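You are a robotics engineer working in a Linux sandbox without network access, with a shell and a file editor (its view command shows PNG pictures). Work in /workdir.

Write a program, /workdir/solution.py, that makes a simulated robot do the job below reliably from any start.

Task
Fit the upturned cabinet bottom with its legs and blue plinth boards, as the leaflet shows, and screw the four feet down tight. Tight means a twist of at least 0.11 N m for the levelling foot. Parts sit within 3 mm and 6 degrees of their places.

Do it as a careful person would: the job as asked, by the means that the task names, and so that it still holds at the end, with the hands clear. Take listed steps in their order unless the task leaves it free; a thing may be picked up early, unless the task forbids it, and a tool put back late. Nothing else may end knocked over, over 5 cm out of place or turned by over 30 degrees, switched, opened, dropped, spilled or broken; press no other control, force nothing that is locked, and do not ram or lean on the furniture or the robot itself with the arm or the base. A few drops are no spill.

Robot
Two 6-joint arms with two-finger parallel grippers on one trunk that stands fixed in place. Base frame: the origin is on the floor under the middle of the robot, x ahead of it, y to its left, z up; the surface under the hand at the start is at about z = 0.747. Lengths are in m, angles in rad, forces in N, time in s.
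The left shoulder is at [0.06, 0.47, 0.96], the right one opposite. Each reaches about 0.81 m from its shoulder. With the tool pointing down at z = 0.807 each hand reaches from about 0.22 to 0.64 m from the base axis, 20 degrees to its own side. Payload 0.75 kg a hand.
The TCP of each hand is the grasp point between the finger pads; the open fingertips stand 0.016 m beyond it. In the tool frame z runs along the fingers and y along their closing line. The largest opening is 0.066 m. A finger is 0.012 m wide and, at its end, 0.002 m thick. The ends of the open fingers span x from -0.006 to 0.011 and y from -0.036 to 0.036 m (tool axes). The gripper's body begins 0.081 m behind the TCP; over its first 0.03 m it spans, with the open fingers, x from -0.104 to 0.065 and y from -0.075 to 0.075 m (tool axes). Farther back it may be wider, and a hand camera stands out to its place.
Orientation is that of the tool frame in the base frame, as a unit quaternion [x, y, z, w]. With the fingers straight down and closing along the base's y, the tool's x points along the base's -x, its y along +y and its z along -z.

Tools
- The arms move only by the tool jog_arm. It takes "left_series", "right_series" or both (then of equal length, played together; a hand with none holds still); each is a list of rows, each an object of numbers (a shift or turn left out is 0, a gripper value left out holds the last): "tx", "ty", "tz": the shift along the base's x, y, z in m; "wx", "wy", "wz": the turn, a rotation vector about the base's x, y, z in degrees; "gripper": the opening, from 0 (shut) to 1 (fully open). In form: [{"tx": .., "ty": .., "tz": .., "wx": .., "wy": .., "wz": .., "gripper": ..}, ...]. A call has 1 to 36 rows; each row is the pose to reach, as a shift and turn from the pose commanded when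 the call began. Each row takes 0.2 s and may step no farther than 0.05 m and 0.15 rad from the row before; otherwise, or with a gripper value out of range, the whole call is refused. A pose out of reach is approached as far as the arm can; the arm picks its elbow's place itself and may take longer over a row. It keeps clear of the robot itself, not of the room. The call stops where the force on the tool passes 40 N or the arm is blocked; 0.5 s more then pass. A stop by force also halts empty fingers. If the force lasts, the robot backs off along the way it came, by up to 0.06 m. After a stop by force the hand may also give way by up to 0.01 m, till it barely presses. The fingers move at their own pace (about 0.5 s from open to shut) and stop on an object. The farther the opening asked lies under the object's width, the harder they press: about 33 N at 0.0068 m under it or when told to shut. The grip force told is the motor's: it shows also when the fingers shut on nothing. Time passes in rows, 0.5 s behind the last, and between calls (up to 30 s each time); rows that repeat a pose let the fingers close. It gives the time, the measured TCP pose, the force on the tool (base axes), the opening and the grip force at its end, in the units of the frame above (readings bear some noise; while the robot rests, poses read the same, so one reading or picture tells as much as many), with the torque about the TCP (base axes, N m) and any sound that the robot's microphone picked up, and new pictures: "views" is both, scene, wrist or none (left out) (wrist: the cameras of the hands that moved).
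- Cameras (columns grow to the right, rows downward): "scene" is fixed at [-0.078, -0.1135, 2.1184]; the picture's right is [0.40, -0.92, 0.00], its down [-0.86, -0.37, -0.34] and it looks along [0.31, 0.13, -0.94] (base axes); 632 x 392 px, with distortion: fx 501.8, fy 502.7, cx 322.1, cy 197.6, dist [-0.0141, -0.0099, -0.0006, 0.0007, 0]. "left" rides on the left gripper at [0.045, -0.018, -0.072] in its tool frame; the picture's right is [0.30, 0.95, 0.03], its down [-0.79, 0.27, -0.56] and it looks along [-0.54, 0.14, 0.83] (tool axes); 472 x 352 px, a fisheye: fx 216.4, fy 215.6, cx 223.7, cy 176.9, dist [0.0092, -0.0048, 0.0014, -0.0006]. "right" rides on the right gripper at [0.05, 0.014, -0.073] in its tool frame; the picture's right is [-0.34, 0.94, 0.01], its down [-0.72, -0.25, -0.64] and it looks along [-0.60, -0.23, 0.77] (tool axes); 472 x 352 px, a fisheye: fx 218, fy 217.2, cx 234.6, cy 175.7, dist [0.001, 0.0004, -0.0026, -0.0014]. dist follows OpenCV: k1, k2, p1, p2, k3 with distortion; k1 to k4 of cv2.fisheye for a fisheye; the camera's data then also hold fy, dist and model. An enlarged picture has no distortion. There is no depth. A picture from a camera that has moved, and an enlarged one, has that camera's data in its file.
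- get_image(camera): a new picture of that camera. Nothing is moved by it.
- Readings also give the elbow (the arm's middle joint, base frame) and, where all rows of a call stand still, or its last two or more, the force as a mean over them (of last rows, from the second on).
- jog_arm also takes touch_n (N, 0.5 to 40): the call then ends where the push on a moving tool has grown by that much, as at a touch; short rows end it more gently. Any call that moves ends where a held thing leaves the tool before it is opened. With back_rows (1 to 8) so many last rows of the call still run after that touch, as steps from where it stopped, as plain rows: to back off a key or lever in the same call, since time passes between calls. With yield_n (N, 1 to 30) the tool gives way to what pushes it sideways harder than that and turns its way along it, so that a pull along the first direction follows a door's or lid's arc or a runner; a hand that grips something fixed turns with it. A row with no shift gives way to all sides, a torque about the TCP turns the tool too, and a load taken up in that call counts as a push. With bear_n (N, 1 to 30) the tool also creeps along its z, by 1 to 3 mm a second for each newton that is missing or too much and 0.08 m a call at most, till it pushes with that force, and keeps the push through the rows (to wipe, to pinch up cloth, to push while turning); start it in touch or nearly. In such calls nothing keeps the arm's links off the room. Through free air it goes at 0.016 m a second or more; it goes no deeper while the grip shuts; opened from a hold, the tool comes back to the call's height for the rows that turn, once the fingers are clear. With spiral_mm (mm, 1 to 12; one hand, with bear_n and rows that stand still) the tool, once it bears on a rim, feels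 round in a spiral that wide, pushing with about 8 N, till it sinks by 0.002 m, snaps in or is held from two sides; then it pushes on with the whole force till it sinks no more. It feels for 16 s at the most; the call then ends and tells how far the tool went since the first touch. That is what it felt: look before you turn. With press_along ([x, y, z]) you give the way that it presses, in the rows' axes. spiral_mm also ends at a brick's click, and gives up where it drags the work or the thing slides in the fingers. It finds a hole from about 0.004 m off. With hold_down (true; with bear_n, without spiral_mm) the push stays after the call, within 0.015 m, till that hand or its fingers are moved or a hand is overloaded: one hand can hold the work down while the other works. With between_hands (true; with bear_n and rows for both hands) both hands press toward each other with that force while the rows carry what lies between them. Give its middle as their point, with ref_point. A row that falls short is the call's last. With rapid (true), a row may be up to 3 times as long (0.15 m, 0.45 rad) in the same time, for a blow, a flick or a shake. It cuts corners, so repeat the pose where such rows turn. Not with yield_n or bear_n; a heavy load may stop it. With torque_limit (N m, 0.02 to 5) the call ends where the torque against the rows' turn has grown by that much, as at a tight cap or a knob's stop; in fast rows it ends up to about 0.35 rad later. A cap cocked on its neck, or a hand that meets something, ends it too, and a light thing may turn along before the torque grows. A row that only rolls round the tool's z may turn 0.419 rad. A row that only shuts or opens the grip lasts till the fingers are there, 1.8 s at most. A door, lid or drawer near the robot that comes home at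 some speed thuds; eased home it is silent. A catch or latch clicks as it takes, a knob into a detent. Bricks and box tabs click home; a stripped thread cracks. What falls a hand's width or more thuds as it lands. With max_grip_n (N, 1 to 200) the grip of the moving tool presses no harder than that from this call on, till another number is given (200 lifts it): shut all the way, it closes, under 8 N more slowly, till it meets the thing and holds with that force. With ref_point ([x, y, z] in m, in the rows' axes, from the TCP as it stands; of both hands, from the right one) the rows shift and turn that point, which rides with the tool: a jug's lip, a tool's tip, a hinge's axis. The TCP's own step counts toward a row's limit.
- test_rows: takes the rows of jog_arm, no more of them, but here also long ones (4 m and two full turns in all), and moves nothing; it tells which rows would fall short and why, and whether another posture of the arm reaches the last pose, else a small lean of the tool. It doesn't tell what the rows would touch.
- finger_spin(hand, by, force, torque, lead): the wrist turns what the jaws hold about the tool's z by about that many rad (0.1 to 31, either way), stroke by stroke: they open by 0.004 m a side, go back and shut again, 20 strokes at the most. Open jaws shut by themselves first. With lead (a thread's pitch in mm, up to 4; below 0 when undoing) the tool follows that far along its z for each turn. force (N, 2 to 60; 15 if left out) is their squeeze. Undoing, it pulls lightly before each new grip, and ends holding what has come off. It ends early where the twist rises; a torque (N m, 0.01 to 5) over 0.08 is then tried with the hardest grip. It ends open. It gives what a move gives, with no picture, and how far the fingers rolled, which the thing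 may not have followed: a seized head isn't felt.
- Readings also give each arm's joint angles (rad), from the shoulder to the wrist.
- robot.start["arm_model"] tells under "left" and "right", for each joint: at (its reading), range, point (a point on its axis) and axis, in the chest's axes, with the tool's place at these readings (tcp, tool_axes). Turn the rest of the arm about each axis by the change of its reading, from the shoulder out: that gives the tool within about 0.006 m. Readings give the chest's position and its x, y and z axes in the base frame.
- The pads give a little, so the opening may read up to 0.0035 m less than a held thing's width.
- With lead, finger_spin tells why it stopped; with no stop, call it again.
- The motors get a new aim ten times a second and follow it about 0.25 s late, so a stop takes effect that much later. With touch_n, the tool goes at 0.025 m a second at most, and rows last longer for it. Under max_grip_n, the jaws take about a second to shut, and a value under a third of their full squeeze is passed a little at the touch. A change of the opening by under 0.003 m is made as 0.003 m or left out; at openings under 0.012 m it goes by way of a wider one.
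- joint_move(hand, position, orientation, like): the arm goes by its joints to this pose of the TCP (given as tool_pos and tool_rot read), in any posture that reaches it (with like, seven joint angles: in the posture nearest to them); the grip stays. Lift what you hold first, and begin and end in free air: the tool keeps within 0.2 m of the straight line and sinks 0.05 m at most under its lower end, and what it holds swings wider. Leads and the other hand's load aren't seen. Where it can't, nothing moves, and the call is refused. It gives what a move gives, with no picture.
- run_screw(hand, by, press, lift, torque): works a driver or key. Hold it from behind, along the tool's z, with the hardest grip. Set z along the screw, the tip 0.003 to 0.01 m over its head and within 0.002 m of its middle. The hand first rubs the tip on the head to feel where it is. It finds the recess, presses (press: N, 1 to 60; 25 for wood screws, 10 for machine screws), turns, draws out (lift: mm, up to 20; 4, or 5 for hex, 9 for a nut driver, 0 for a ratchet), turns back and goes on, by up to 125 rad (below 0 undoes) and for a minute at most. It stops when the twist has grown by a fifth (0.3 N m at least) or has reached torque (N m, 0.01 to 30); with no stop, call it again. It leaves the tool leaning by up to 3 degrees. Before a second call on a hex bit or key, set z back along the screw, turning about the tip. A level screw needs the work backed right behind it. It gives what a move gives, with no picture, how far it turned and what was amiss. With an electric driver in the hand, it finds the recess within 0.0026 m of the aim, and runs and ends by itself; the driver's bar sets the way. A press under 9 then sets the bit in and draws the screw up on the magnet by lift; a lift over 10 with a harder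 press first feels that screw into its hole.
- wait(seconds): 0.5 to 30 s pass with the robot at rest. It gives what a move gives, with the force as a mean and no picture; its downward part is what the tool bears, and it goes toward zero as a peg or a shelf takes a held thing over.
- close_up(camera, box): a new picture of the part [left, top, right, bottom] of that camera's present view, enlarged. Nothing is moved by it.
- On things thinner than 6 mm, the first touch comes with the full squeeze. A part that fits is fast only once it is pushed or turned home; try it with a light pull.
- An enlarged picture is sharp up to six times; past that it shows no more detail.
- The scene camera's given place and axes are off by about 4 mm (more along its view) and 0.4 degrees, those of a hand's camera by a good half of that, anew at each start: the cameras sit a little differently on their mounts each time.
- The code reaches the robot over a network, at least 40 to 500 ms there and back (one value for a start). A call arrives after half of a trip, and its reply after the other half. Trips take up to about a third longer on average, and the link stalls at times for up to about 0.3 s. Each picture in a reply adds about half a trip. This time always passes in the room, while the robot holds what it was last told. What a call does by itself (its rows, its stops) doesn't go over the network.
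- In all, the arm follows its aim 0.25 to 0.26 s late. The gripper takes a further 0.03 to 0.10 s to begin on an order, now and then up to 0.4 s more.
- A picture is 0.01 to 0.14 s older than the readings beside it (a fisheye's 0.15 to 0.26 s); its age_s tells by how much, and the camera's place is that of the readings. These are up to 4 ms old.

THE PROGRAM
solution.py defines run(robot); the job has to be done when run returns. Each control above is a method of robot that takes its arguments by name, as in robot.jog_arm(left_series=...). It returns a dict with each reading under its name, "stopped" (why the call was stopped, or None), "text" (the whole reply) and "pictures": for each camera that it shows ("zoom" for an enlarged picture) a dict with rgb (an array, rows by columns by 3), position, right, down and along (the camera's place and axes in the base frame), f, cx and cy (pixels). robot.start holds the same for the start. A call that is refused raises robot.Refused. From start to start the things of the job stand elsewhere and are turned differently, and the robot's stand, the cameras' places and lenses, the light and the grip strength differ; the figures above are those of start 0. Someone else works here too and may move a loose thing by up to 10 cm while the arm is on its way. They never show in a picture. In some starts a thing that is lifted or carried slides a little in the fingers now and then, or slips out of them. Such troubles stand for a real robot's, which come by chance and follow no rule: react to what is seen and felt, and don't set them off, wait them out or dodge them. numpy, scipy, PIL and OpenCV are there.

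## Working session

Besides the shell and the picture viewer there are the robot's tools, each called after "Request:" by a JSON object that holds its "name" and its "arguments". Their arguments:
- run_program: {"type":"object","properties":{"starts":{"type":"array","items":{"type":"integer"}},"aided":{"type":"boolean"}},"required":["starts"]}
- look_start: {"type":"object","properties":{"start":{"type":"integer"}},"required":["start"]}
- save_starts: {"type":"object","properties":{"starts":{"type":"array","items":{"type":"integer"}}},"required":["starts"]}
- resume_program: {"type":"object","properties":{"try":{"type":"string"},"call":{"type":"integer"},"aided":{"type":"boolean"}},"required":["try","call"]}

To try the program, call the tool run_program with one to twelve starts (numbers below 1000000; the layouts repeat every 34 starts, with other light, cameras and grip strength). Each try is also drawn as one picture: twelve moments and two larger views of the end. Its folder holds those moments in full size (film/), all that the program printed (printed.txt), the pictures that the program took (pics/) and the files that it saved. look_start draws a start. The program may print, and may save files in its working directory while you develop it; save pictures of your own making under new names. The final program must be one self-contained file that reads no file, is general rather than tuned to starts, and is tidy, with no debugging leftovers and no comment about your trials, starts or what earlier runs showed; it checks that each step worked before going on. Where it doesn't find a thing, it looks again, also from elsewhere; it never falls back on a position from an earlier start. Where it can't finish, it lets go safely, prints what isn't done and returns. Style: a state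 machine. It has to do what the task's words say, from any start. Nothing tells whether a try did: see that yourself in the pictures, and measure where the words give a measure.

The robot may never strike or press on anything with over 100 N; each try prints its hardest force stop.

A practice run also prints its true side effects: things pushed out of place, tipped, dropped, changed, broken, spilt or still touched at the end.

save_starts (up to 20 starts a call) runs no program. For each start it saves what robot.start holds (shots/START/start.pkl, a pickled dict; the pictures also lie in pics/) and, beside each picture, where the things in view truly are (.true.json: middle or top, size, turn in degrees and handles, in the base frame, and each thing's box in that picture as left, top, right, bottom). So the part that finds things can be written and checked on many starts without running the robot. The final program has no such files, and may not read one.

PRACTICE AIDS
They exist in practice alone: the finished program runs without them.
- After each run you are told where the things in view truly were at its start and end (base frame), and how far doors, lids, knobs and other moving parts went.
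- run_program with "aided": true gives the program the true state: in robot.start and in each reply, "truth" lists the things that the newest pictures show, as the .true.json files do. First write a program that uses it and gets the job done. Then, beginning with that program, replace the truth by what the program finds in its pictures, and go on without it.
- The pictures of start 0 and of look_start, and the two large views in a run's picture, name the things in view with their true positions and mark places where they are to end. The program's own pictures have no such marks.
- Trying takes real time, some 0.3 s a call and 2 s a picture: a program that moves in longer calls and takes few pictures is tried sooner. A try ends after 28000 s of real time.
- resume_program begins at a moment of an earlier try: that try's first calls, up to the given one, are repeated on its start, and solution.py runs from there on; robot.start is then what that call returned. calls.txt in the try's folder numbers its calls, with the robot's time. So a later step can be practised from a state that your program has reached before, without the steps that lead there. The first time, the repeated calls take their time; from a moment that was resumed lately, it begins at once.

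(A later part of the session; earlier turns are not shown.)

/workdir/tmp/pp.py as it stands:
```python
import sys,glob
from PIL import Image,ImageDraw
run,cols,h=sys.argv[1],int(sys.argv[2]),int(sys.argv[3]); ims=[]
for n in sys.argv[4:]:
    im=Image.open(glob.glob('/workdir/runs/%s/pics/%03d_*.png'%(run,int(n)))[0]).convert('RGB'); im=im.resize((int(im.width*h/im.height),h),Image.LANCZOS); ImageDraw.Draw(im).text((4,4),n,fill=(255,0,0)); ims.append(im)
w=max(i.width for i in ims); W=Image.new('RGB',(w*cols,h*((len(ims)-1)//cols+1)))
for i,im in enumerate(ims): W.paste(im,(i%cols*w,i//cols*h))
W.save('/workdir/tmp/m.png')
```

View /workdir/runs/045_start141/film.png

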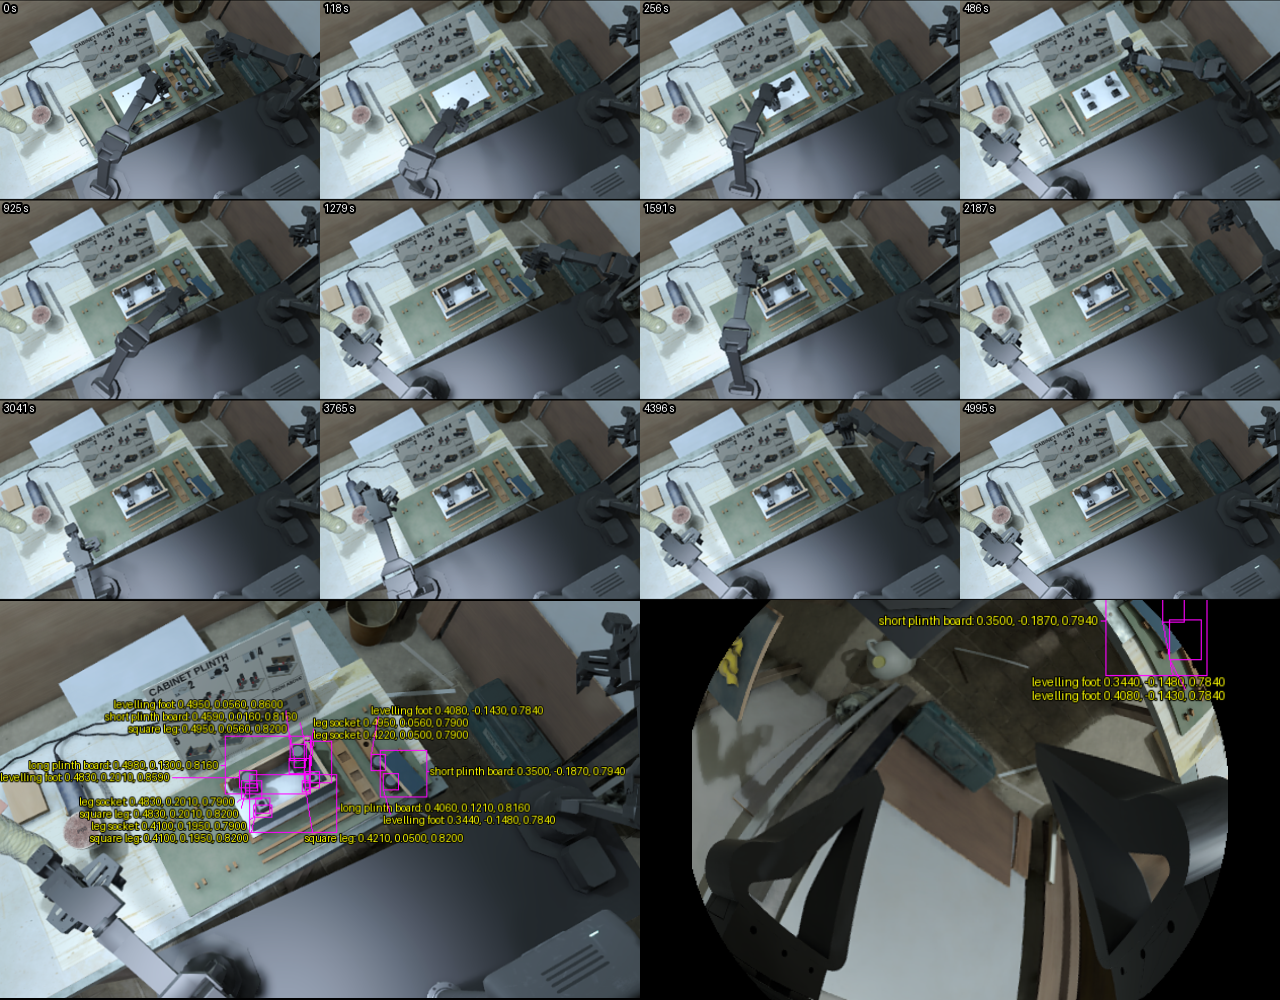

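```bash
cd /workdir; awk '$2>760 && $2<1130' runs/045_start141/calls.txt | awk '{printf "%s:%d%s ", $1,$2,substr($4,1,1)}'; echo; ls runs/045_start141/pics | grep png | tr '\n' ' ' | cut -c1-3500; grep -c . runs/045_start141/calls.txt; awk '$4=="get_image"||$4=="close_up"{n++; if($2>760&&$2<1130) printf "%d=#%s(%d) ",n,$1,$2}' runs/045_start141/calls.txt
```

```text
443:762j 444:763w 445:763g 446:764c 447:767j 448:768j 449:769j 450:770j 451:771j 452:772w 453:772g 454:773c 455:775j 456:776j 457:777j 458:778j 459:779j 460:781j 461:782j 462:783j 463:784j 464:785j 465:787j 466:788w 467:788g 468:789c 469:800j 470:802j 471:810j 472:811w 473:811c 474:814j 475:815w 476:815c 477:817j 478:818j 479:819j 480:821j 481:823j 482:826j 483:827w 484:827g 485:832j 486:833w 487:833g 488:838j 489:839w 490:839g 491:856j 492:857w 493:857c 494:859j 495:861j 496:862w 497:863c 498:865j 499:866j 500:867j 501:869j 502:875j 503:877w 504:877g 505:877c 506:880j 507:882j 508:883j 509:884j 510:885j 511:887j 512:888j 513:889j 514:897j 515:902j 516:910j 517:913j 518:914w 519:914c 520:916j 521:918w 522:918c 523:920j 524:921j 525:922j 526:924j 527:930j 528:932w 529:932g 530:932c 531:935j 532:936w 533:936g 534:937c 535:940j 536:941j 537:942j 538:943j 539:944j 540:945j 541:947j 542:948j 543:950w 544:950g 545:950c 546:952j 547:953j 548:954j 549:956j 550:957j 551:958j 552:959j 553:960j 554:961j 555:962j 556:963j 557:964j 558:965j 559:966j 560:968j 561:969j 562:970j 563:971j 564:973j 565:974j 566:976w 567:976g 568:976c 569:983j 570:984w 571:984g 572:990j 573:992w 574:992g 575:1000j 576:1004j 577:1005w 578:1005g 579:1011j 580:1018j 581:1023j 582:1024w 583:1024g 584:1028j 585:1029w 586:1029g 587:1034j 588:1035w 589:1035g 590:1073j 591:1074w 592:1074g 593:1078j 594:1079w 595:1080g 596:1084j 597:1085w 598:1086g 599:1102j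 600:1103j 601:1104w 602:1105w 603:1106g 604:1110j 605:1111w 606:1111g 607:1115j 608:1116w 609:1118w 610:1118g 
000_left.png 000_right.png 000_scene.png 003_left.png 007_right.png 012_left.png 016_left.png 020_left.png 024_left.png 031_right.png 035_right.png 040_right.png 047_zoom.png 050_zoom.png 059_left.png 060_zoom.png 063_left.png 064_zoom.png 068_left.png 069_zoom.png 087_left.png 088_zoom.png 092_zoom.png 097_zoom.png 1002_left.png 1003_zoom.png 1024_left.png 1025_zoom.png 1029_zoom.png 1043_zoom.png 1046_right.png 1049_right.png 1052_right.png 1055_zoom.png 1058_zoom.png 1065_right.png 1066_zoom.png 106_left.png 107_zoom.png 1084_zoom.png 1087_zoom.png 1095_left.png 1096_zoom.png 1100_left.png 1101_zoom.png 1104_left.png 1105_zoom.png 110_left.png 111_zoom.png 1123_left.png 1124_zoom.png 1129_zoom.png 1138_left.png 1139_zoom.png 1143_zoom.png 114_left.png 1156_zoom.png 1159_right.png 1162_right.png 1165_right.png 1168_zoom.png 116_zoom.png 1171_right.png 1174_right.png 1177_right.png 1183_left.png 1186_left.png 1189_left.png 1194_right.png 1197_right.png 1200_right.png 1203_zoom.png 1206_right.png 1209_right.png 1212_right.png 1215_zoom.png 1219_right.png 1222_right.png 1225_right.png 1228_zoom.png 1231_right.png 1234_right.png 1237_right.png 1240_zoom.png 1243_right.png 1246_right.png 1249_right.png 1252_zoom.png 1255_right.png 1258_right.png 1261_right.png 1265_zoom.png 1268_right.png 1271_right.png 1274_right.png 1278_right.png 1281_right.png 1284_right.png 1289_left.png 1292_left.png 1295_left.png 1299_zoom.png 1302_left.png 1305_left.png 1308_left.png 1312_zoom.png 1315_left.png 1318_left.png 1321_left.png 1327_zoom.png 1330_right.png 1333_right.png 1336_right.png 1339_right.png 1342_right.png 1345_right.png 134_left.png 1350_left.png 1354_left.png 1357_left.png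 135_zoom.png 1361_zoom.png 1364_left.png 1367_left.png 1370_left.png 1373_zoom.png 1376_left.png 1379_left.png 1382_left.png 1387_zoom.png 1390_left.png 1393_left.png 1396_left.png 1399_zoom.png 139_zoom.png 1403_left.png 1406_left.png 1409_left.png 1415_zoom.png 1419_right.png 1422_right.png 1425_right.png 142_zoom.png 1431_zoom.png 1434_left.png 1437_left.png 1440_left.png 1443_zoom.png 1446_left.png 1449_left.png 1453_left.png 1457_zoom.png 1460_left.png 1463_left.png 1466_left.png 1470_zoom.png 1476_right.png 1479_right.png 1482_right.png 1488_left.png 1491_left.png 1495_left.png 1501_right.png 1504_right.png 1507_right.png 150_left.png 1510_right.png 1513_right.png 1516_right.png 151_zoom.png 1522_zoom.png 1525_left.png 1528_left.png 1531_left.png 1534_zoom.png 1538_left.png 1541_left.png 1544_left.png 1547_zoom.png 154_left.png 1550_left.png 1553_left.png 1556_left.png 155_zoom.png 1563_zoom.png 1566_right.png 1569_right.png 1572_right.png 1575_zoom.png 1578_right.png 1581_right.png 1584_right.png 158_left.png 1590_zoom.png 1593_left.png 1596_left.png 159_zoom.png 1600_left.png 1607_zoom.png 1613_left.png 1616_left.png 1619_left.png 1625_zoom.png 1628_right.png 1631_right.png 1634_right.png 1640_left.png 1643_left.png 1646_left.png 1649_zoom.png 1652_left.png 1656_left.png 1659_left.png 1662_zoom.png 1665_left.png 1668_left.png 1671_left.png 1677_zoom.png 1680_right.png 1683_right.png 1686_right.png 1691_left.png 1694_left.png 1698_left.png 1703_right.png 1706_right.png 1710_right.png 1713_right.png 1716_right.png 1719_right.png 1724_left.png 1727_left.png 1730_left.png 1735_right.png 1738_right.png 1741_right.png 1745_left.png 1748_left.png 1751_left.png 1754_left.png 1757_left.png 1761_left.png 1766_right.png 1769_right.png 1772_right.png 1775_right.png 1778_right.pn
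1803
100=#445(763) 101=#446(764) 102=#453(772) 103=#454(773) 104=#467(788) 105=#468(789) 106=#473(811) 107=#476(815) 108=#484(827) 109=#487(833) 110=#490(839) 111=#493(857) 112=#497(863) 113=#504(877) 114=#505(877) 115=#519(914) 116=#522(918) 117=#529(932) 118=#530(932) 119=#533(936) 120=#534(937) 121=#544(950) 122=#545(950) 123=#567(976) 124=#568(976) 125=#571(984) 126=#574(992) 127=#578(1005) 128=#583(1024) 129=#586(1029) 130=#589(1035) 131=#592(1074) 132=#595(1080) 133=#598(1086) 134=#603(1106) 135=#606(1111) 136=#610(1118) 
```

```bash
cd /workdir; python tmp/pp.py 045_start141 4 330 473 476 484 487 490 493 497 504 505 519 522 530 534 545 567 568
```

```text
Traceback (most recent call last):
  File "/workdir/tmp/pp.py", line 5, in <module>
    im=Image.open(glob.glob('/workdir/runs/%s/pics/%03d_*.png'%(run,int(n)))[0]).convert('RGB'); im=im.resize((int(im.width*h/im.height),h),Image.LANCZOS); ImageDraw.Draw(im).text((4,4),n,fill=(255,0,0)); ims.append(im)
                  ~~~~~~~~~~~~~~~~~~~~~~~~~~~~~~~~~~~~~~~~~~~~~~~~~~~~~~~~~~^^^
IndexError: list index out of range
```

View /workdir/tmp/m.png

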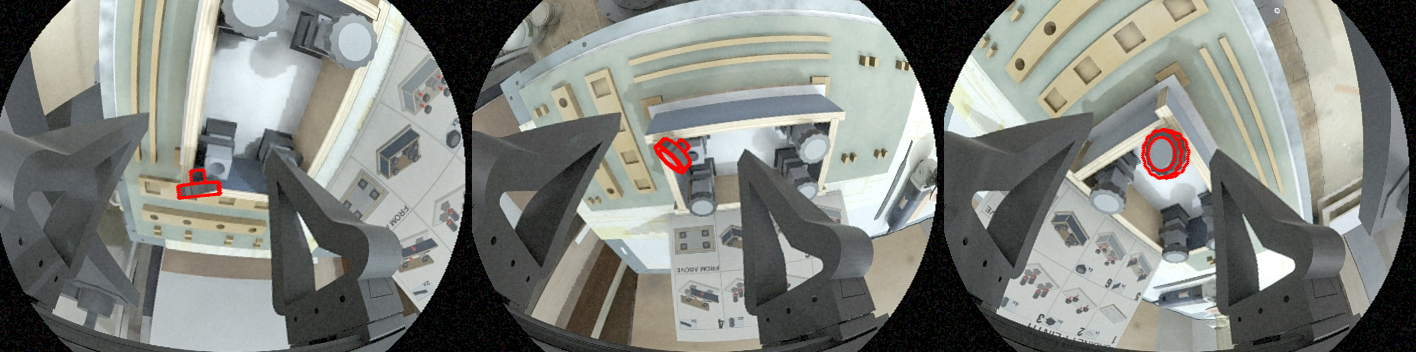

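```bash
cd /workdir; L=$(ls runs/045_start141/pics | grep png | awk -F_ '$1>=470 && $1<=580 {print $1}' | sort -n | head -20 | tr '\n' ' '); echo $L; python tmp/pp.py 045_start141 5 280 $L
```

```text
470 474 477 485 486 489 490 497 498 512 513 518 521 529 533 536 539 543 551 552
```

View /workdir/tmp/m.png

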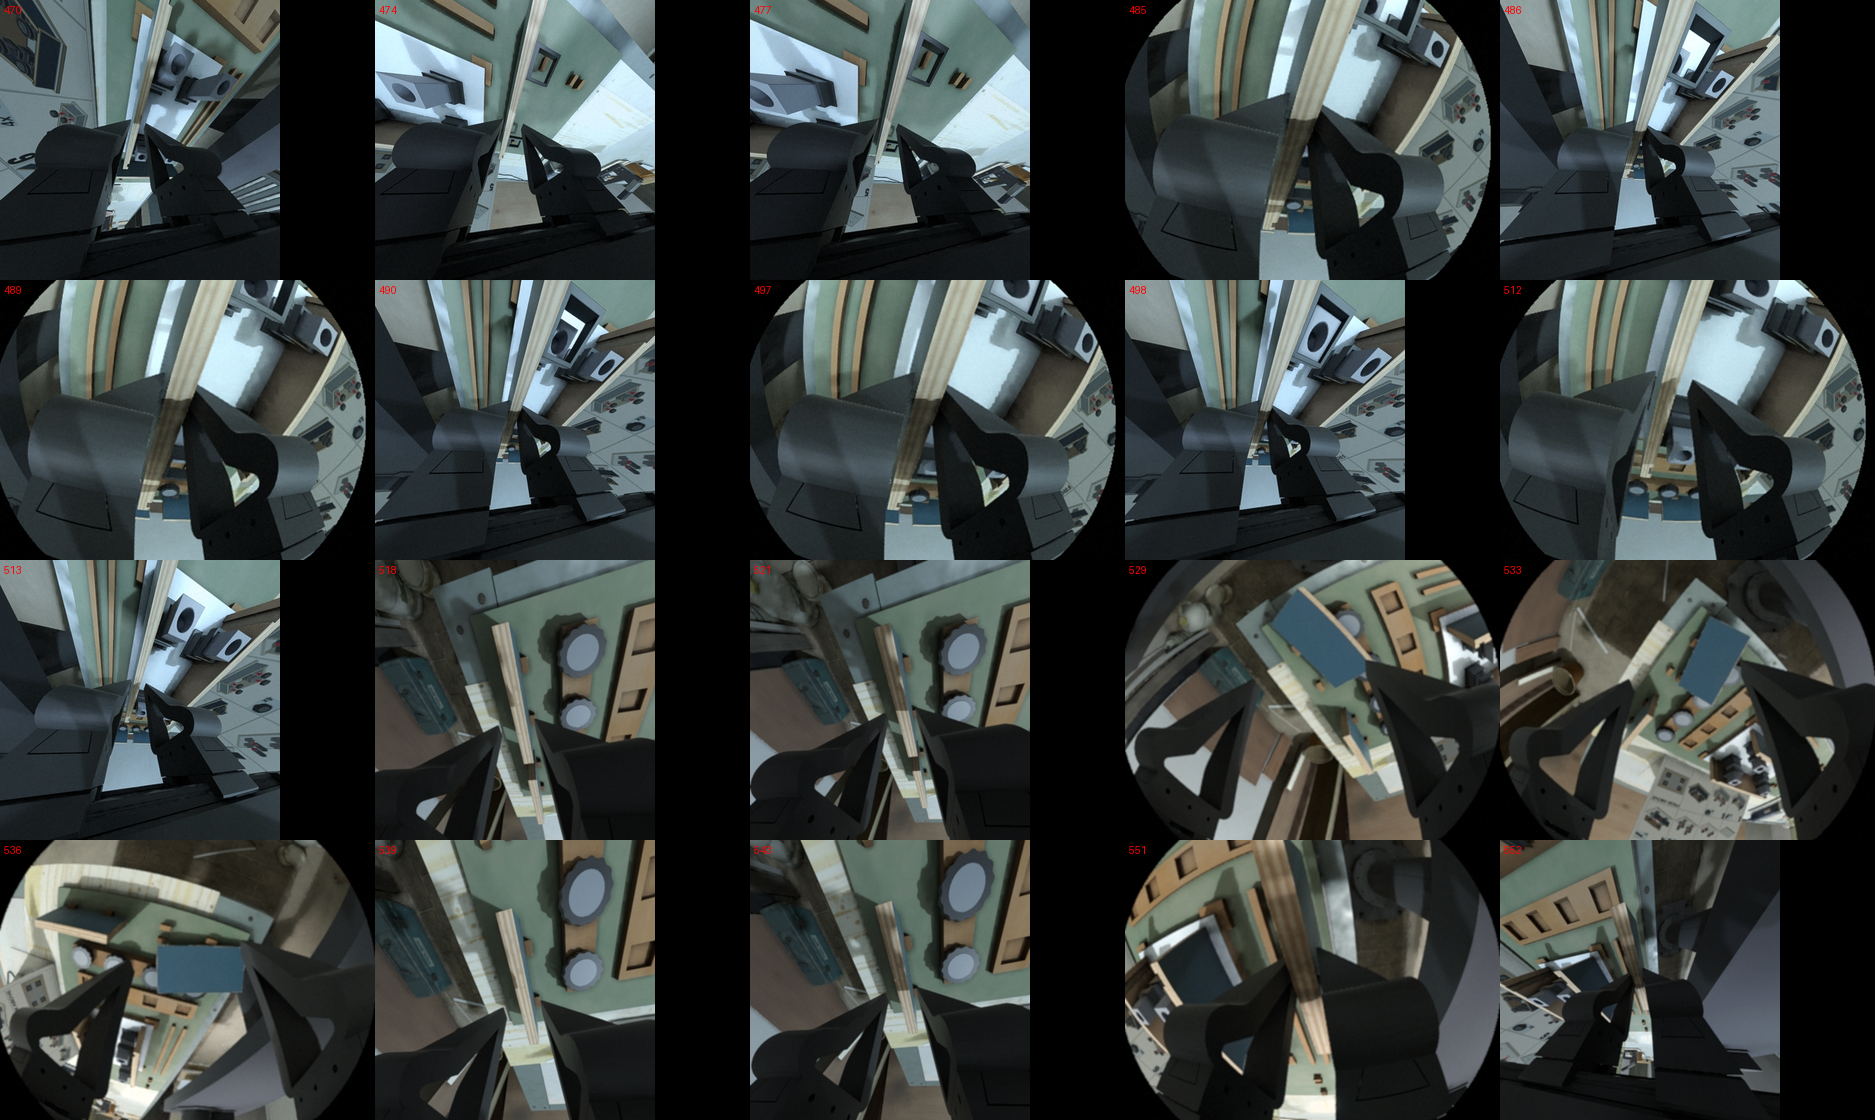

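```bash
cd /workdir; L=$(ls runs/045_start141/pics | grep png | awk -F_ '$1>=560 && $1<=900 {print $1}' | sort -n | head -56 | tr '\n' ' '); echo $L; python tmp/pp.py 045_start141 8 180 $L; cat src/g_find.py
```

```text
566 569 577 578 581 582 592 593 616 617 620 623 627 632 636 639 642 645 649 654 657 661 668 671 674 677 680 683 689 692 695 698 701 705 709 712 715 720 723 726 732 735 738 742 745 748 752 755 758 763 767 770 774 777 780 784


# ---------------------------------------------------------------- finding the panel and the parts

def find_panel(view, shape, level):
    """The panel's pose: a pale rectangle with its holes, sought in the picture as seen from above."""
    pitch, k = 3 * MM, shape.solids.half[0, 0] / DIM['panel_x']
    x, y = np.meshgrid(np.arange(0.05, 0.9, pitch), np.arange(-0.5, 0.7, pitch), indexing='ij')
    ground = np.stack([x, y, np.full_like(x, level)], -1)
    uv = view.project(ground)
    valid = (view.usable(uv) & (view.sample(view.hidden_by(view.fingers).astype(np.float32), uv) == 0)).astype(np.float32)
    top = view.sample(view.tone, uv)
    pale = np.log(np.maximum(1.5 * top.min(-1) - 0.5 * top.max(-1), 0) + 30)
    cells = np.stack(np.meshgrid(*[np.arange(-62, 63) * pitch / k] * 2, indexing='ij'), -1)

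    def mean(image, region):
        region = region.astype(np.float32) / region.sum()
        share = cv2.filter2D(valid, -1, region, borderType=cv2.BORDER_CONSTANT)
        return cv2.filter2D(image * valid, -1, region, borderType=cv2.BORDER_CONSTANT) / np.maximum(share, 0.01), share

    yaws = np.arange(0, 180, 3) * DEG
    scores = []
    for yaw in yaws:
        outside = (abs(cells @ rot(yaw * Z)[:2, :2]) - [DIM['panel_x'], DIM['panel_y']]).max(-1)
        inner, shown = mean(pale, outside < -16)
        scatter = np.sqrt(np.maximum(mean(pale ** 2, outside < -16)[0] - inner ** 2, 0))
        border, share = mean(pale, (outside > 4) & (outside < 24))
        scores.append(np.where(np.minimum(share, shown) > 0.55, (inner - border) / (scatter + 0.1), -1))
    best, which = np.max(scores, 0), np.argmax(scores, 0)
    peaks = np.argwhere(best == cv2.dilate(best, np.ones((15, 15))))
    peaks = peaks[np.argsort(-best[tuple(peaks.T)])[:3]]
    spread = covariance([10 * MM, 10 * MM, 15 * MM], [0.05, 0.05, 0.04])
    fits = [search(shape, pose(rot(yaws[which[i, j]] * Z), ground[i, j]), [view], spread, tries=20000)
            for i, j in peaks if best[i, j] >= best.max() / 2]
    return max(fits, key=lambda fit: fit.score * min(1, fit.count / 200), default=Fit(pose()))


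def find_leaflet(kit, views):
    """The leaflet that leans behind the kit board, found by its side edges, with a margin round it."""
    def fit(half):
        sheet = block((-half, -1, 0), (half, 0, 290), ANY, 6)
        sheet.edges = sheet.edges[(sheet.edges[:, 1] > -0.5) & (sheet.edges[:, 5] > 0.5)]
        return search(sheet.scaled(MM), guess, views, spread, tries=8000, keep=4), half + 4
    guess = kit.P @ pose(rot(38.5 * DEG * X), np.array([0, -160, TABLE_Z]) * kit.k * MM)
    spread = covariance([50 * MM, MM, 0.5 * MM], [0.004, 0.002, 0.003], kit.P[:3, :3])
    best, half = max(map(fit, (200, 207, 214)), key=lambda pair: pair[0].score)
    return Solids.box((-half, -4, 0), (half, 0, 380)).scaled(MM).moved(best.T)


def find_grinder(kit, views):
    """The grinder that lies beside the kit board, found by its disc, and the unseen clutter beyond it."""
    guess = kit.P @ shift((0.5, -0.12, 0.08))
    spread = covariance([40 * MM, 40 * MM, 12 * MM], [0.06, 0.06, 0.001])
    fit = search((circle(50, 0, 60) + patch([9], 0, Z, ANY)).scaled(MM), guess, views, spread, tries=30000)
    body = Solids.box((-56, -56, -110), (56, 56, 8), True) + Solids.box((-45, -300, -110), (45, 0, -15))
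    beyond = Solids.box((115, -300, -110), (300, 30, 200))
    return (body + beyond).scaled(MM).moved(pose(guess[:3, :3], fit.T[:3, 3])) if fit.score > 0.3 else Solids()


def bore_shows(kit, T, views, others):
    """Above zero where the views show a bore in the top of a leg with this pose, below where they show none."""
    rings = [outline(share * DIM['bore_r'], 12)[0] + DIM['leg_z'] * Z for share in (0.3, 0.6, 1.3)]
    points, verdict = apply(T, np.vstack(rings) * kit.k * MM), 0.0
    for view in views:
        sight, uv = view.eye - points.mean(0), view.project(points)
        clear = view.usable(uv) & ~(others + view.fingers).hide(view.eye, points)
        if unit(sight) @ T[:3, 2] > 0.3 and clear.mean() > 0.9:
            tones = view.sample(view.tone, uv).mean(1) + 10
            contrast = np.quantile(abs(np.log(tones[:24] / np.median(tones[24:]))), 0.8)
            verdict += np.clip(contrast - 0.17, -0.1, 0.1) * (sight @ T[:3, 2]) / norm(sight) ** 3
    return verdict


def slide_to_ends(shape, T, views):
    """The pose of a short board between the grooves, moved along its length to where its pale top is seen to end."""
    x, y, z = shape.corners.max(0)
    poses = T @ shift(np.outer(np.arange(-25, 26) * 0.2 * MM, X))
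    points = apply(poses, np.array([(end * (x + side * 0.5 * MM), share * y, z)
                                    for side in (-1, 1) for end in (-1, 1) for share in np.linspace(-0.6, 0.6, 5)]))
    contrast = -norm(poses[:, :3, 3] - T[:3, 3]) / 0.02
    for view in [view for view in views if not view.fisheye]:
        uv = view.project(points)
        hidden = view.fingers.hide(view.eye, points.reshape(-1, 3)).reshape(points.shape[:2])
        clear = (view.usable(uv) & ~hidden).all(0)
        inside, outside = np.split(np.log(view.sample(view.tone, uv).mean(2) + 10), 2, axis=1)
        contrast += (inside - outside) @ clear[:10]
    return poses[contrast.argmax()]


# Brightness, blueness and greenness of each material, as logarithms against the kit board:
# on an upright face, on one that looks up, and their spread.
PAINTS = np.array([[(-0.99, 0.02, -0.050), (-0.48, 0.10, -0.068), (0.38, 0.10, 0.038)],
                   [(-0.26, 0.115, -0.066), (0.18, 0.145, -0.076), (0.26, 0.07, 0.032)],
                   [(-0.64, 0.35, -0.037), (-0.20, 0.46, -0.055), (0.28, 0.15, 0.042)],
                   [(-0.38, -0.22, -0.037), (0.45, -0.135, -0.060), (0.32, 0.10, 0.034)]])
WAYS = all_ways(200)


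class Template:
    """What a part shows toward each direction: points on its edges, on its faces and just beside it."""

    def __init__(self, shape):
        self.middle = shape.middle
        self.materials = np.intersect1d(shape.faces[:, 6], range(4)).astype(int)
        solids, rng = shape.solids, np.random.default_rng(0)
        cloud = rng.uniform(shape.points.min(0), shape.points.max(0), (400, 3))
        self.core = cloud[solids.distance(cloud) < 0][:14]
        grown = solids.grown(2.5 * MM)
        edges, faces, beside = [], [], []
        for way in WAYS:
            eye = self.middle + 0.4 * way
            shown = shape.edges[seen_edges(shape, pose(), eye), :6]
            runs = unit(np.cross(shown[:, 3:], way))
            edges.append(self.draw(shown, ((runs @ runs.T) ** 12).sum(1) ** -0.8, 96))
            shown = shape.faces[seen_faces(shape, pose(), eye)]
            faces.append(self.draw(shown, abs(shown[:, 3:6] @ way), 64))
            ring = (edges[-1][:, :3] + 6 * MM * unit(np.cross(rng.normal(size=(3, 96, 3)), way))).reshape(-1, 3)
            beside.append(thin(ring[~grown.hide(eye, 2 * ring - eye)], 24, True))
        self.edges, self.faces, self.beside = np.array(edges), np.array(faces), np.array(beside)

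    @staticmethod
    def draw(rows, weights, count):
        return rows[np.searchsorted(np.cumsum(weights) / weights.sum(), (np.arange(count) + 0.5) / count)]


class Scout:
    """Seeks parts in views whose cameras are known, by their edges and colours."""

    CELL = 6 * MM
    WORTH = dict(long=2.2, short=1.2, leg=1.0, socket=0.9, foot=1.0)

    def __init__(self, kit, views, spot=None, radius=0.0):
        self.kit, self.views, self.close = kit, views, spot is not None
        self.low, self.high = np.array([-0.56, -0.26, -0.03]), np.array([0.56, 0.22, 0.11])
        if self.close:
            self.low[:2], self.high[:2] = at(inv(kit.P), spot)[:2] + [[-radius], [radius]]
        self.rng = np.random.default_rng(len(views))
        self.free, self.paints = [], []
        for view in views:
            free = ~(view.blind | view.hidden_by(view.fingers))
            self.free.append(np.pad(free, 1))
            self.paints.append(np.pad(self.paint_maps(view, free), ((1, 1), (1, 1), (0, 2), (0, 0))))

    def paint_maps(self, view, free):
        """For each material, upright and looking up: the log odds that a pixel shows it."""
        uv = np.stack(np.indices(free.shape)[::-1], -1)
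        x, y, _ = np.moveaxis(apply(inv(self.kit.P), view.on_level(uv, self.kit.point(0, 0, MAT_Z)[2])), -1, 0) / MM
        tone = np.log(view.tone + 5) @ np.array([[1 / 3, -1, -0.5], [1 / 3, 0, 1], [1 / 3, 1, -0.5]], np.float32)
        area = free & (abs(x) < 480) & (abs(y - 25) < 220)
        mat = tone[area & (abs(x) < 350) & (abs(y - 25) < 150) & ~view.hidden_by(self.kit.fixtures().grown(4 * MM))]
        maps = np.zeros(free.shape + (4, 2), np.float32)
        if len(mat) > 500:
            tone = tone - np.median(mat[mat[:, 2] > np.median(mat[:, 2])], 0) + [0, 0, 0.015]
            for material, up in np.ndindex(4, 2):
                like = np.exp(-0.5 * norm((tone - PAINTS[material, up]) / PAINTS[material, 2]) ** 2)
                maps[..., material, up] = np.log(0.1 + like / (like[area].mean() + 0.1 * like + 1e-3))
        return maps

    def explain(self, solids):
        """Takes the pixels that these solids cover out of the search."""
        for view, free in zip(self.views, self.free):
            free[1:-1, 1:-1] &= ~view.hidden_by(solids)

    def evidence(self, kind, poses, tolerance=1):
        """How well the views bear out a part at each pose; tolerance is in pixels."""
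        return in_batches(lambda some: self._evidence(kind, some, tolerance), poses, 2000)

    def _evidence(self, kind, poses, tolerance):
        template = self.kit.template(kind)
        total, seen = np.zeros((2, len(poses)))
        for view, free, paint in zip(self.views, self.free, self.paints):
            uv = view.project(at(poses, template.middle))
            index = np.flatnonzero((abs(uv - view.size / 2) < view.size / 2 + 20).all(1))
            T = poses[index]
            sight = at(inv(T), view.eye) - template.middle
            way, weight = (sight @ WAYS.T).argmax(1), np.minimum(0.4 / norm(sight), 1) ** 2
            edges, faces, beside = (rows[way, ::tolerance] for rows in (template.edges, template.faces, template.beside))
            votes, cells = edge_votes(view, edges, T, tolerance)
            lines = ((votes - 0.36 - 0.05 * tolerance) * free[cells]).mean(1)
            seen[index] += weight * free[cells].mean(1)
            cells = view.cells(view.project(apply(T, faces[..., :3])))
            up = (faces[..., 3:6] * T[:, None, 2, :3]).sum(2) > 0.45
            colours = (paint[cells + (faces[..., 6].astype(int), up.astype(int))] * free[cells]).mean(1)
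            cells = view.cells(view.project(apply(T, beside)))
            spill = (paint[cells][:, :, template.materials].max((2, 3), initial=0) * free[cells]).mean(1)
            total[index] += weight * np.maximum(5 * lines + 0.6 * colours - 0.8 * spill, -0.6)
        corners = apply(inv(self.kit.P) @ poses, self.kit.shapes[kind].corners)
        sunk = (self.kit.ground(corners) - corners[..., 2]).max(1)
        return (2 * total / np.sqrt(seen + 0.5) - 0.6 * (poses[:, 2, 2] < 0.9999)
                - np.maximum(sunk - 3 * MM * tolerance, 0) / (5 * MM) - self.kit.mistrust(kind, poses))

    def seeds(self, kind, tilted, trust):
        """Random poses of a part at rest; the greater the trust, the more they keep to where its colours show."""
        count = 30000 if tilted else 15000
        kit, template, rng = self.kit, self.kit.template(kind), self.rng
        grid = np.stack(np.meshgrid(*map(np.arange, self.low, self.high, [self.CELL] * 3), indexing='ij'), -1)
        points = apply(kit.P, grid.reshape(-1, 3))
        votes = -9.0 * in_batches(lambda some: kit.obstacles.hide(kit.point(0, 0, 400), some), points, 20000)
        for view, free, paint in zip(self.views, self.free, self.paints):
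            odds = cv2.GaussianBlur(paint[:, :, template.materials].max((2, 3), initial=-1.0) * free, (0, 0), 2)
            votes += odds[view.cells(view.project(points))]
        votes = trust * np.clip(votes, -3, 2.5).reshape(grid.shape[:3])
        weights = np.exp(votes[:, :, 2:12].max(2)).ravel()
        n = 12 * count
        centres = grid[:, :, 0].reshape(-1, 3)[rng.choice(len(weights), n, p=weights / weights.sum())]
        tilts = rng.uniform(-np.pi, np.pi, (n, 1)) * np.eye(3)[rng.integers(1 + (kind == 'socket'), size=n)]
        tilts[::2] = np.outer(rng.choice(LYING[kind], n // 2) * DEG, X)
        R = rot(rng.uniform(-np.pi, np.pi, (n, 1)) * Z) @ rot(tilted * tilts)
        ground = np.where(rng.random(n) < 0.6, kit.ground(centres, panel=True), rng.uniform(TABLE_Z, 0, n) * MM)
        heart = np.median(template.core, 0)
        centres[:, 2] = ground - (R[:, 2] @ (kit.shapes[kind].corners - heart).T).min(1)
        poses = pose(R, centres - R @ heart)

        def score(some):
            cells = np.rint((apply(some, template.core) - self.low) / self.CELL).astype(int)
            return votes[tuple(np.clip(cells, 0, np.array(votes.shape) - 1).T)].mean(0)
        scores = in_batches(score, poses, 20000)
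        _, place = np.unique(np.rint(centres[:, :2] / 0.015) @ [1000, 1], return_inverse=True)
        order = np.lexsort((-scores, place))
        rank = np.arange(n) - np.searchsorted(place[order], place[order])
        return kit.P @ poses[order[np.argsort(rank / (0.002 * count) - scores[order])[:count]]]

    def distinct(self, kind, poses, scores, count, each):
        """The best poses, of which only so many may lie at one place."""
        order = np.argsort(-scores)[:10 * count + 3000]
        centres = at(poses[order], self.kit.shapes[kind].middle)
        chosen = []
        while len(order) and len(chosen) < count:
            near = norm(centres - centres[0]) < 0.02
            chosen += list(order[near][:each])
            order, centres = order[~near], centres[~near]
        return poses[chosen]

    def climb(self, kind, poses, rounds):
        """Improves poses by random steps; those that stand upright stay so."""
        shape = self.kit.shapes[kind]
        swing = min(0.3, 0.012 / norm(shape.corners - shape.middle).max())
        scatter = np.array([1.5 * MM / swing, 5 * MM, 4 * MM, 0.3, swing, swing])
        for tolerance, size, count, each in rounds:
            poses = self.distinct(kind, poses, self.evidence(kind, poses, tolerance), count, each)
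            steps = self.rng.normal(size=(24, len(poses), 6)) * scatter * size * (self.rng.random((24, len(poses), 6)) < 0.6)
            steps[:2] = 0
            steps[1, :, 5] = np.pi / 2
            steps[:, poses[:, 2, 2] > 0.9999, 3:5] = 0
            poses = (poses @ nudge(pose(), steps.reshape(-1, 6), shape.middle).reshape(24, -1, 4, 4)).reshape(-1, 4, 4)
        return self.distinct(kind, poses, self.evidence(kind, poses), 12, 1)

    def candidates(self, kind, tilted, trust):
        """The likeliest poses: on the ground, part way in an open slot, or toppled at its mouth."""
        slots = [slot for slot in self.kit.slots if slot.kind == kind and not slot.done]
        poses = [self.seeds(kind, tilted, trust)]
        for slot in slots:
            poses.append(shift(np.outer(np.arange(0, slot.depth, 3) * MM, Z)) @ self.kit.homes(slot)[0])
            if tilted and self.close and kind == 'foot':
                poses.append(nudge(poses[-1][-1], self.rng.normal(size=(4000, 6)) * [0.015, 0.015, 0.006, 0.7, 0.7, 0]))
        return self.climb(kind, np.concatenate(poses),
                          ((3, 1, 200, 10), (2, 0.6, 100, 6), (2, 0.5, 60, 4), (1, 0.3, 40, 3), (1, 0.2, 24, 2)))

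    def polish(self, kind, T):
        """The best pose of a part that lies about here, upright or not."""
        middle = self.kit.shapes[kind].middle
        steps = self.rng.normal(size=(3000, 6)) * [5 * MM, 5 * MM, 8 * MM, 0.5, 0.5, 0.5]
        steps[1500:, 3:] = np.outer(self.rng.uniform(-np.pi, np.pi, 1500), T[:3, 0])
        rounds = ((2, 0.8, 20, 20), (1, 0.5, 12, 12)) + ((1, 0.3, 6, 6), (1, 0.15, 4, 4)) * 2
        best = np.array([self.climb(kind, poses, rounds)[0] for poses in (T[None], nudge(T, steps, at(T, middle)))])
        return best[self.evidence(kind, best).argmax()]

    def find(self, wanted):
        """Up to the wanted number of parts of each kind: the clear ones first, then those that lie askew."""
        wanted, found, pool = dict(wanted), [], {kind: np.zeros((0, 4, 4)) for kind in wanted}
        later = [((0, 1), 1, 1.0)] if self.close else [((0, 1), 0.7, 3.5), ((0, 0, 1), 0.2, 2.2)]
        for tilts, trust, least in [((0,), 1, 3.5)] + later:
            for kind in filter(wanted.get, wanted):
                pool[kind] = np.concatenate([pool[kind]] + [self.candidates(kind, tilted, trust) for tilted in tilts])
            while any(wanted.values()):
                scores = {kind: self.evidence(kind, pool[kind]) for kind in wanted if wanted[kind]}
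                scores = {kind: s for kind, s in scores.items() if s.max() > least}
                if not scores:
                    break
                kind = max(scores, key=lambda kind: self.WORTH[kind] * scores[kind].max())
                T = self.polish(kind, pool[kind][scores[kind].argmax()])
                if kind in ('short', 'leg') and T[2, 2] < 0:
                    T = T @ self.kit.shapes[kind].flip
                found.append(Part(kind, T, self.evidence(kind, T[None])[0], self.close))
                self.explain(self.kit.shapes[kind].solids.moved(T))
                wanted[kind] -= 1
        return found
```

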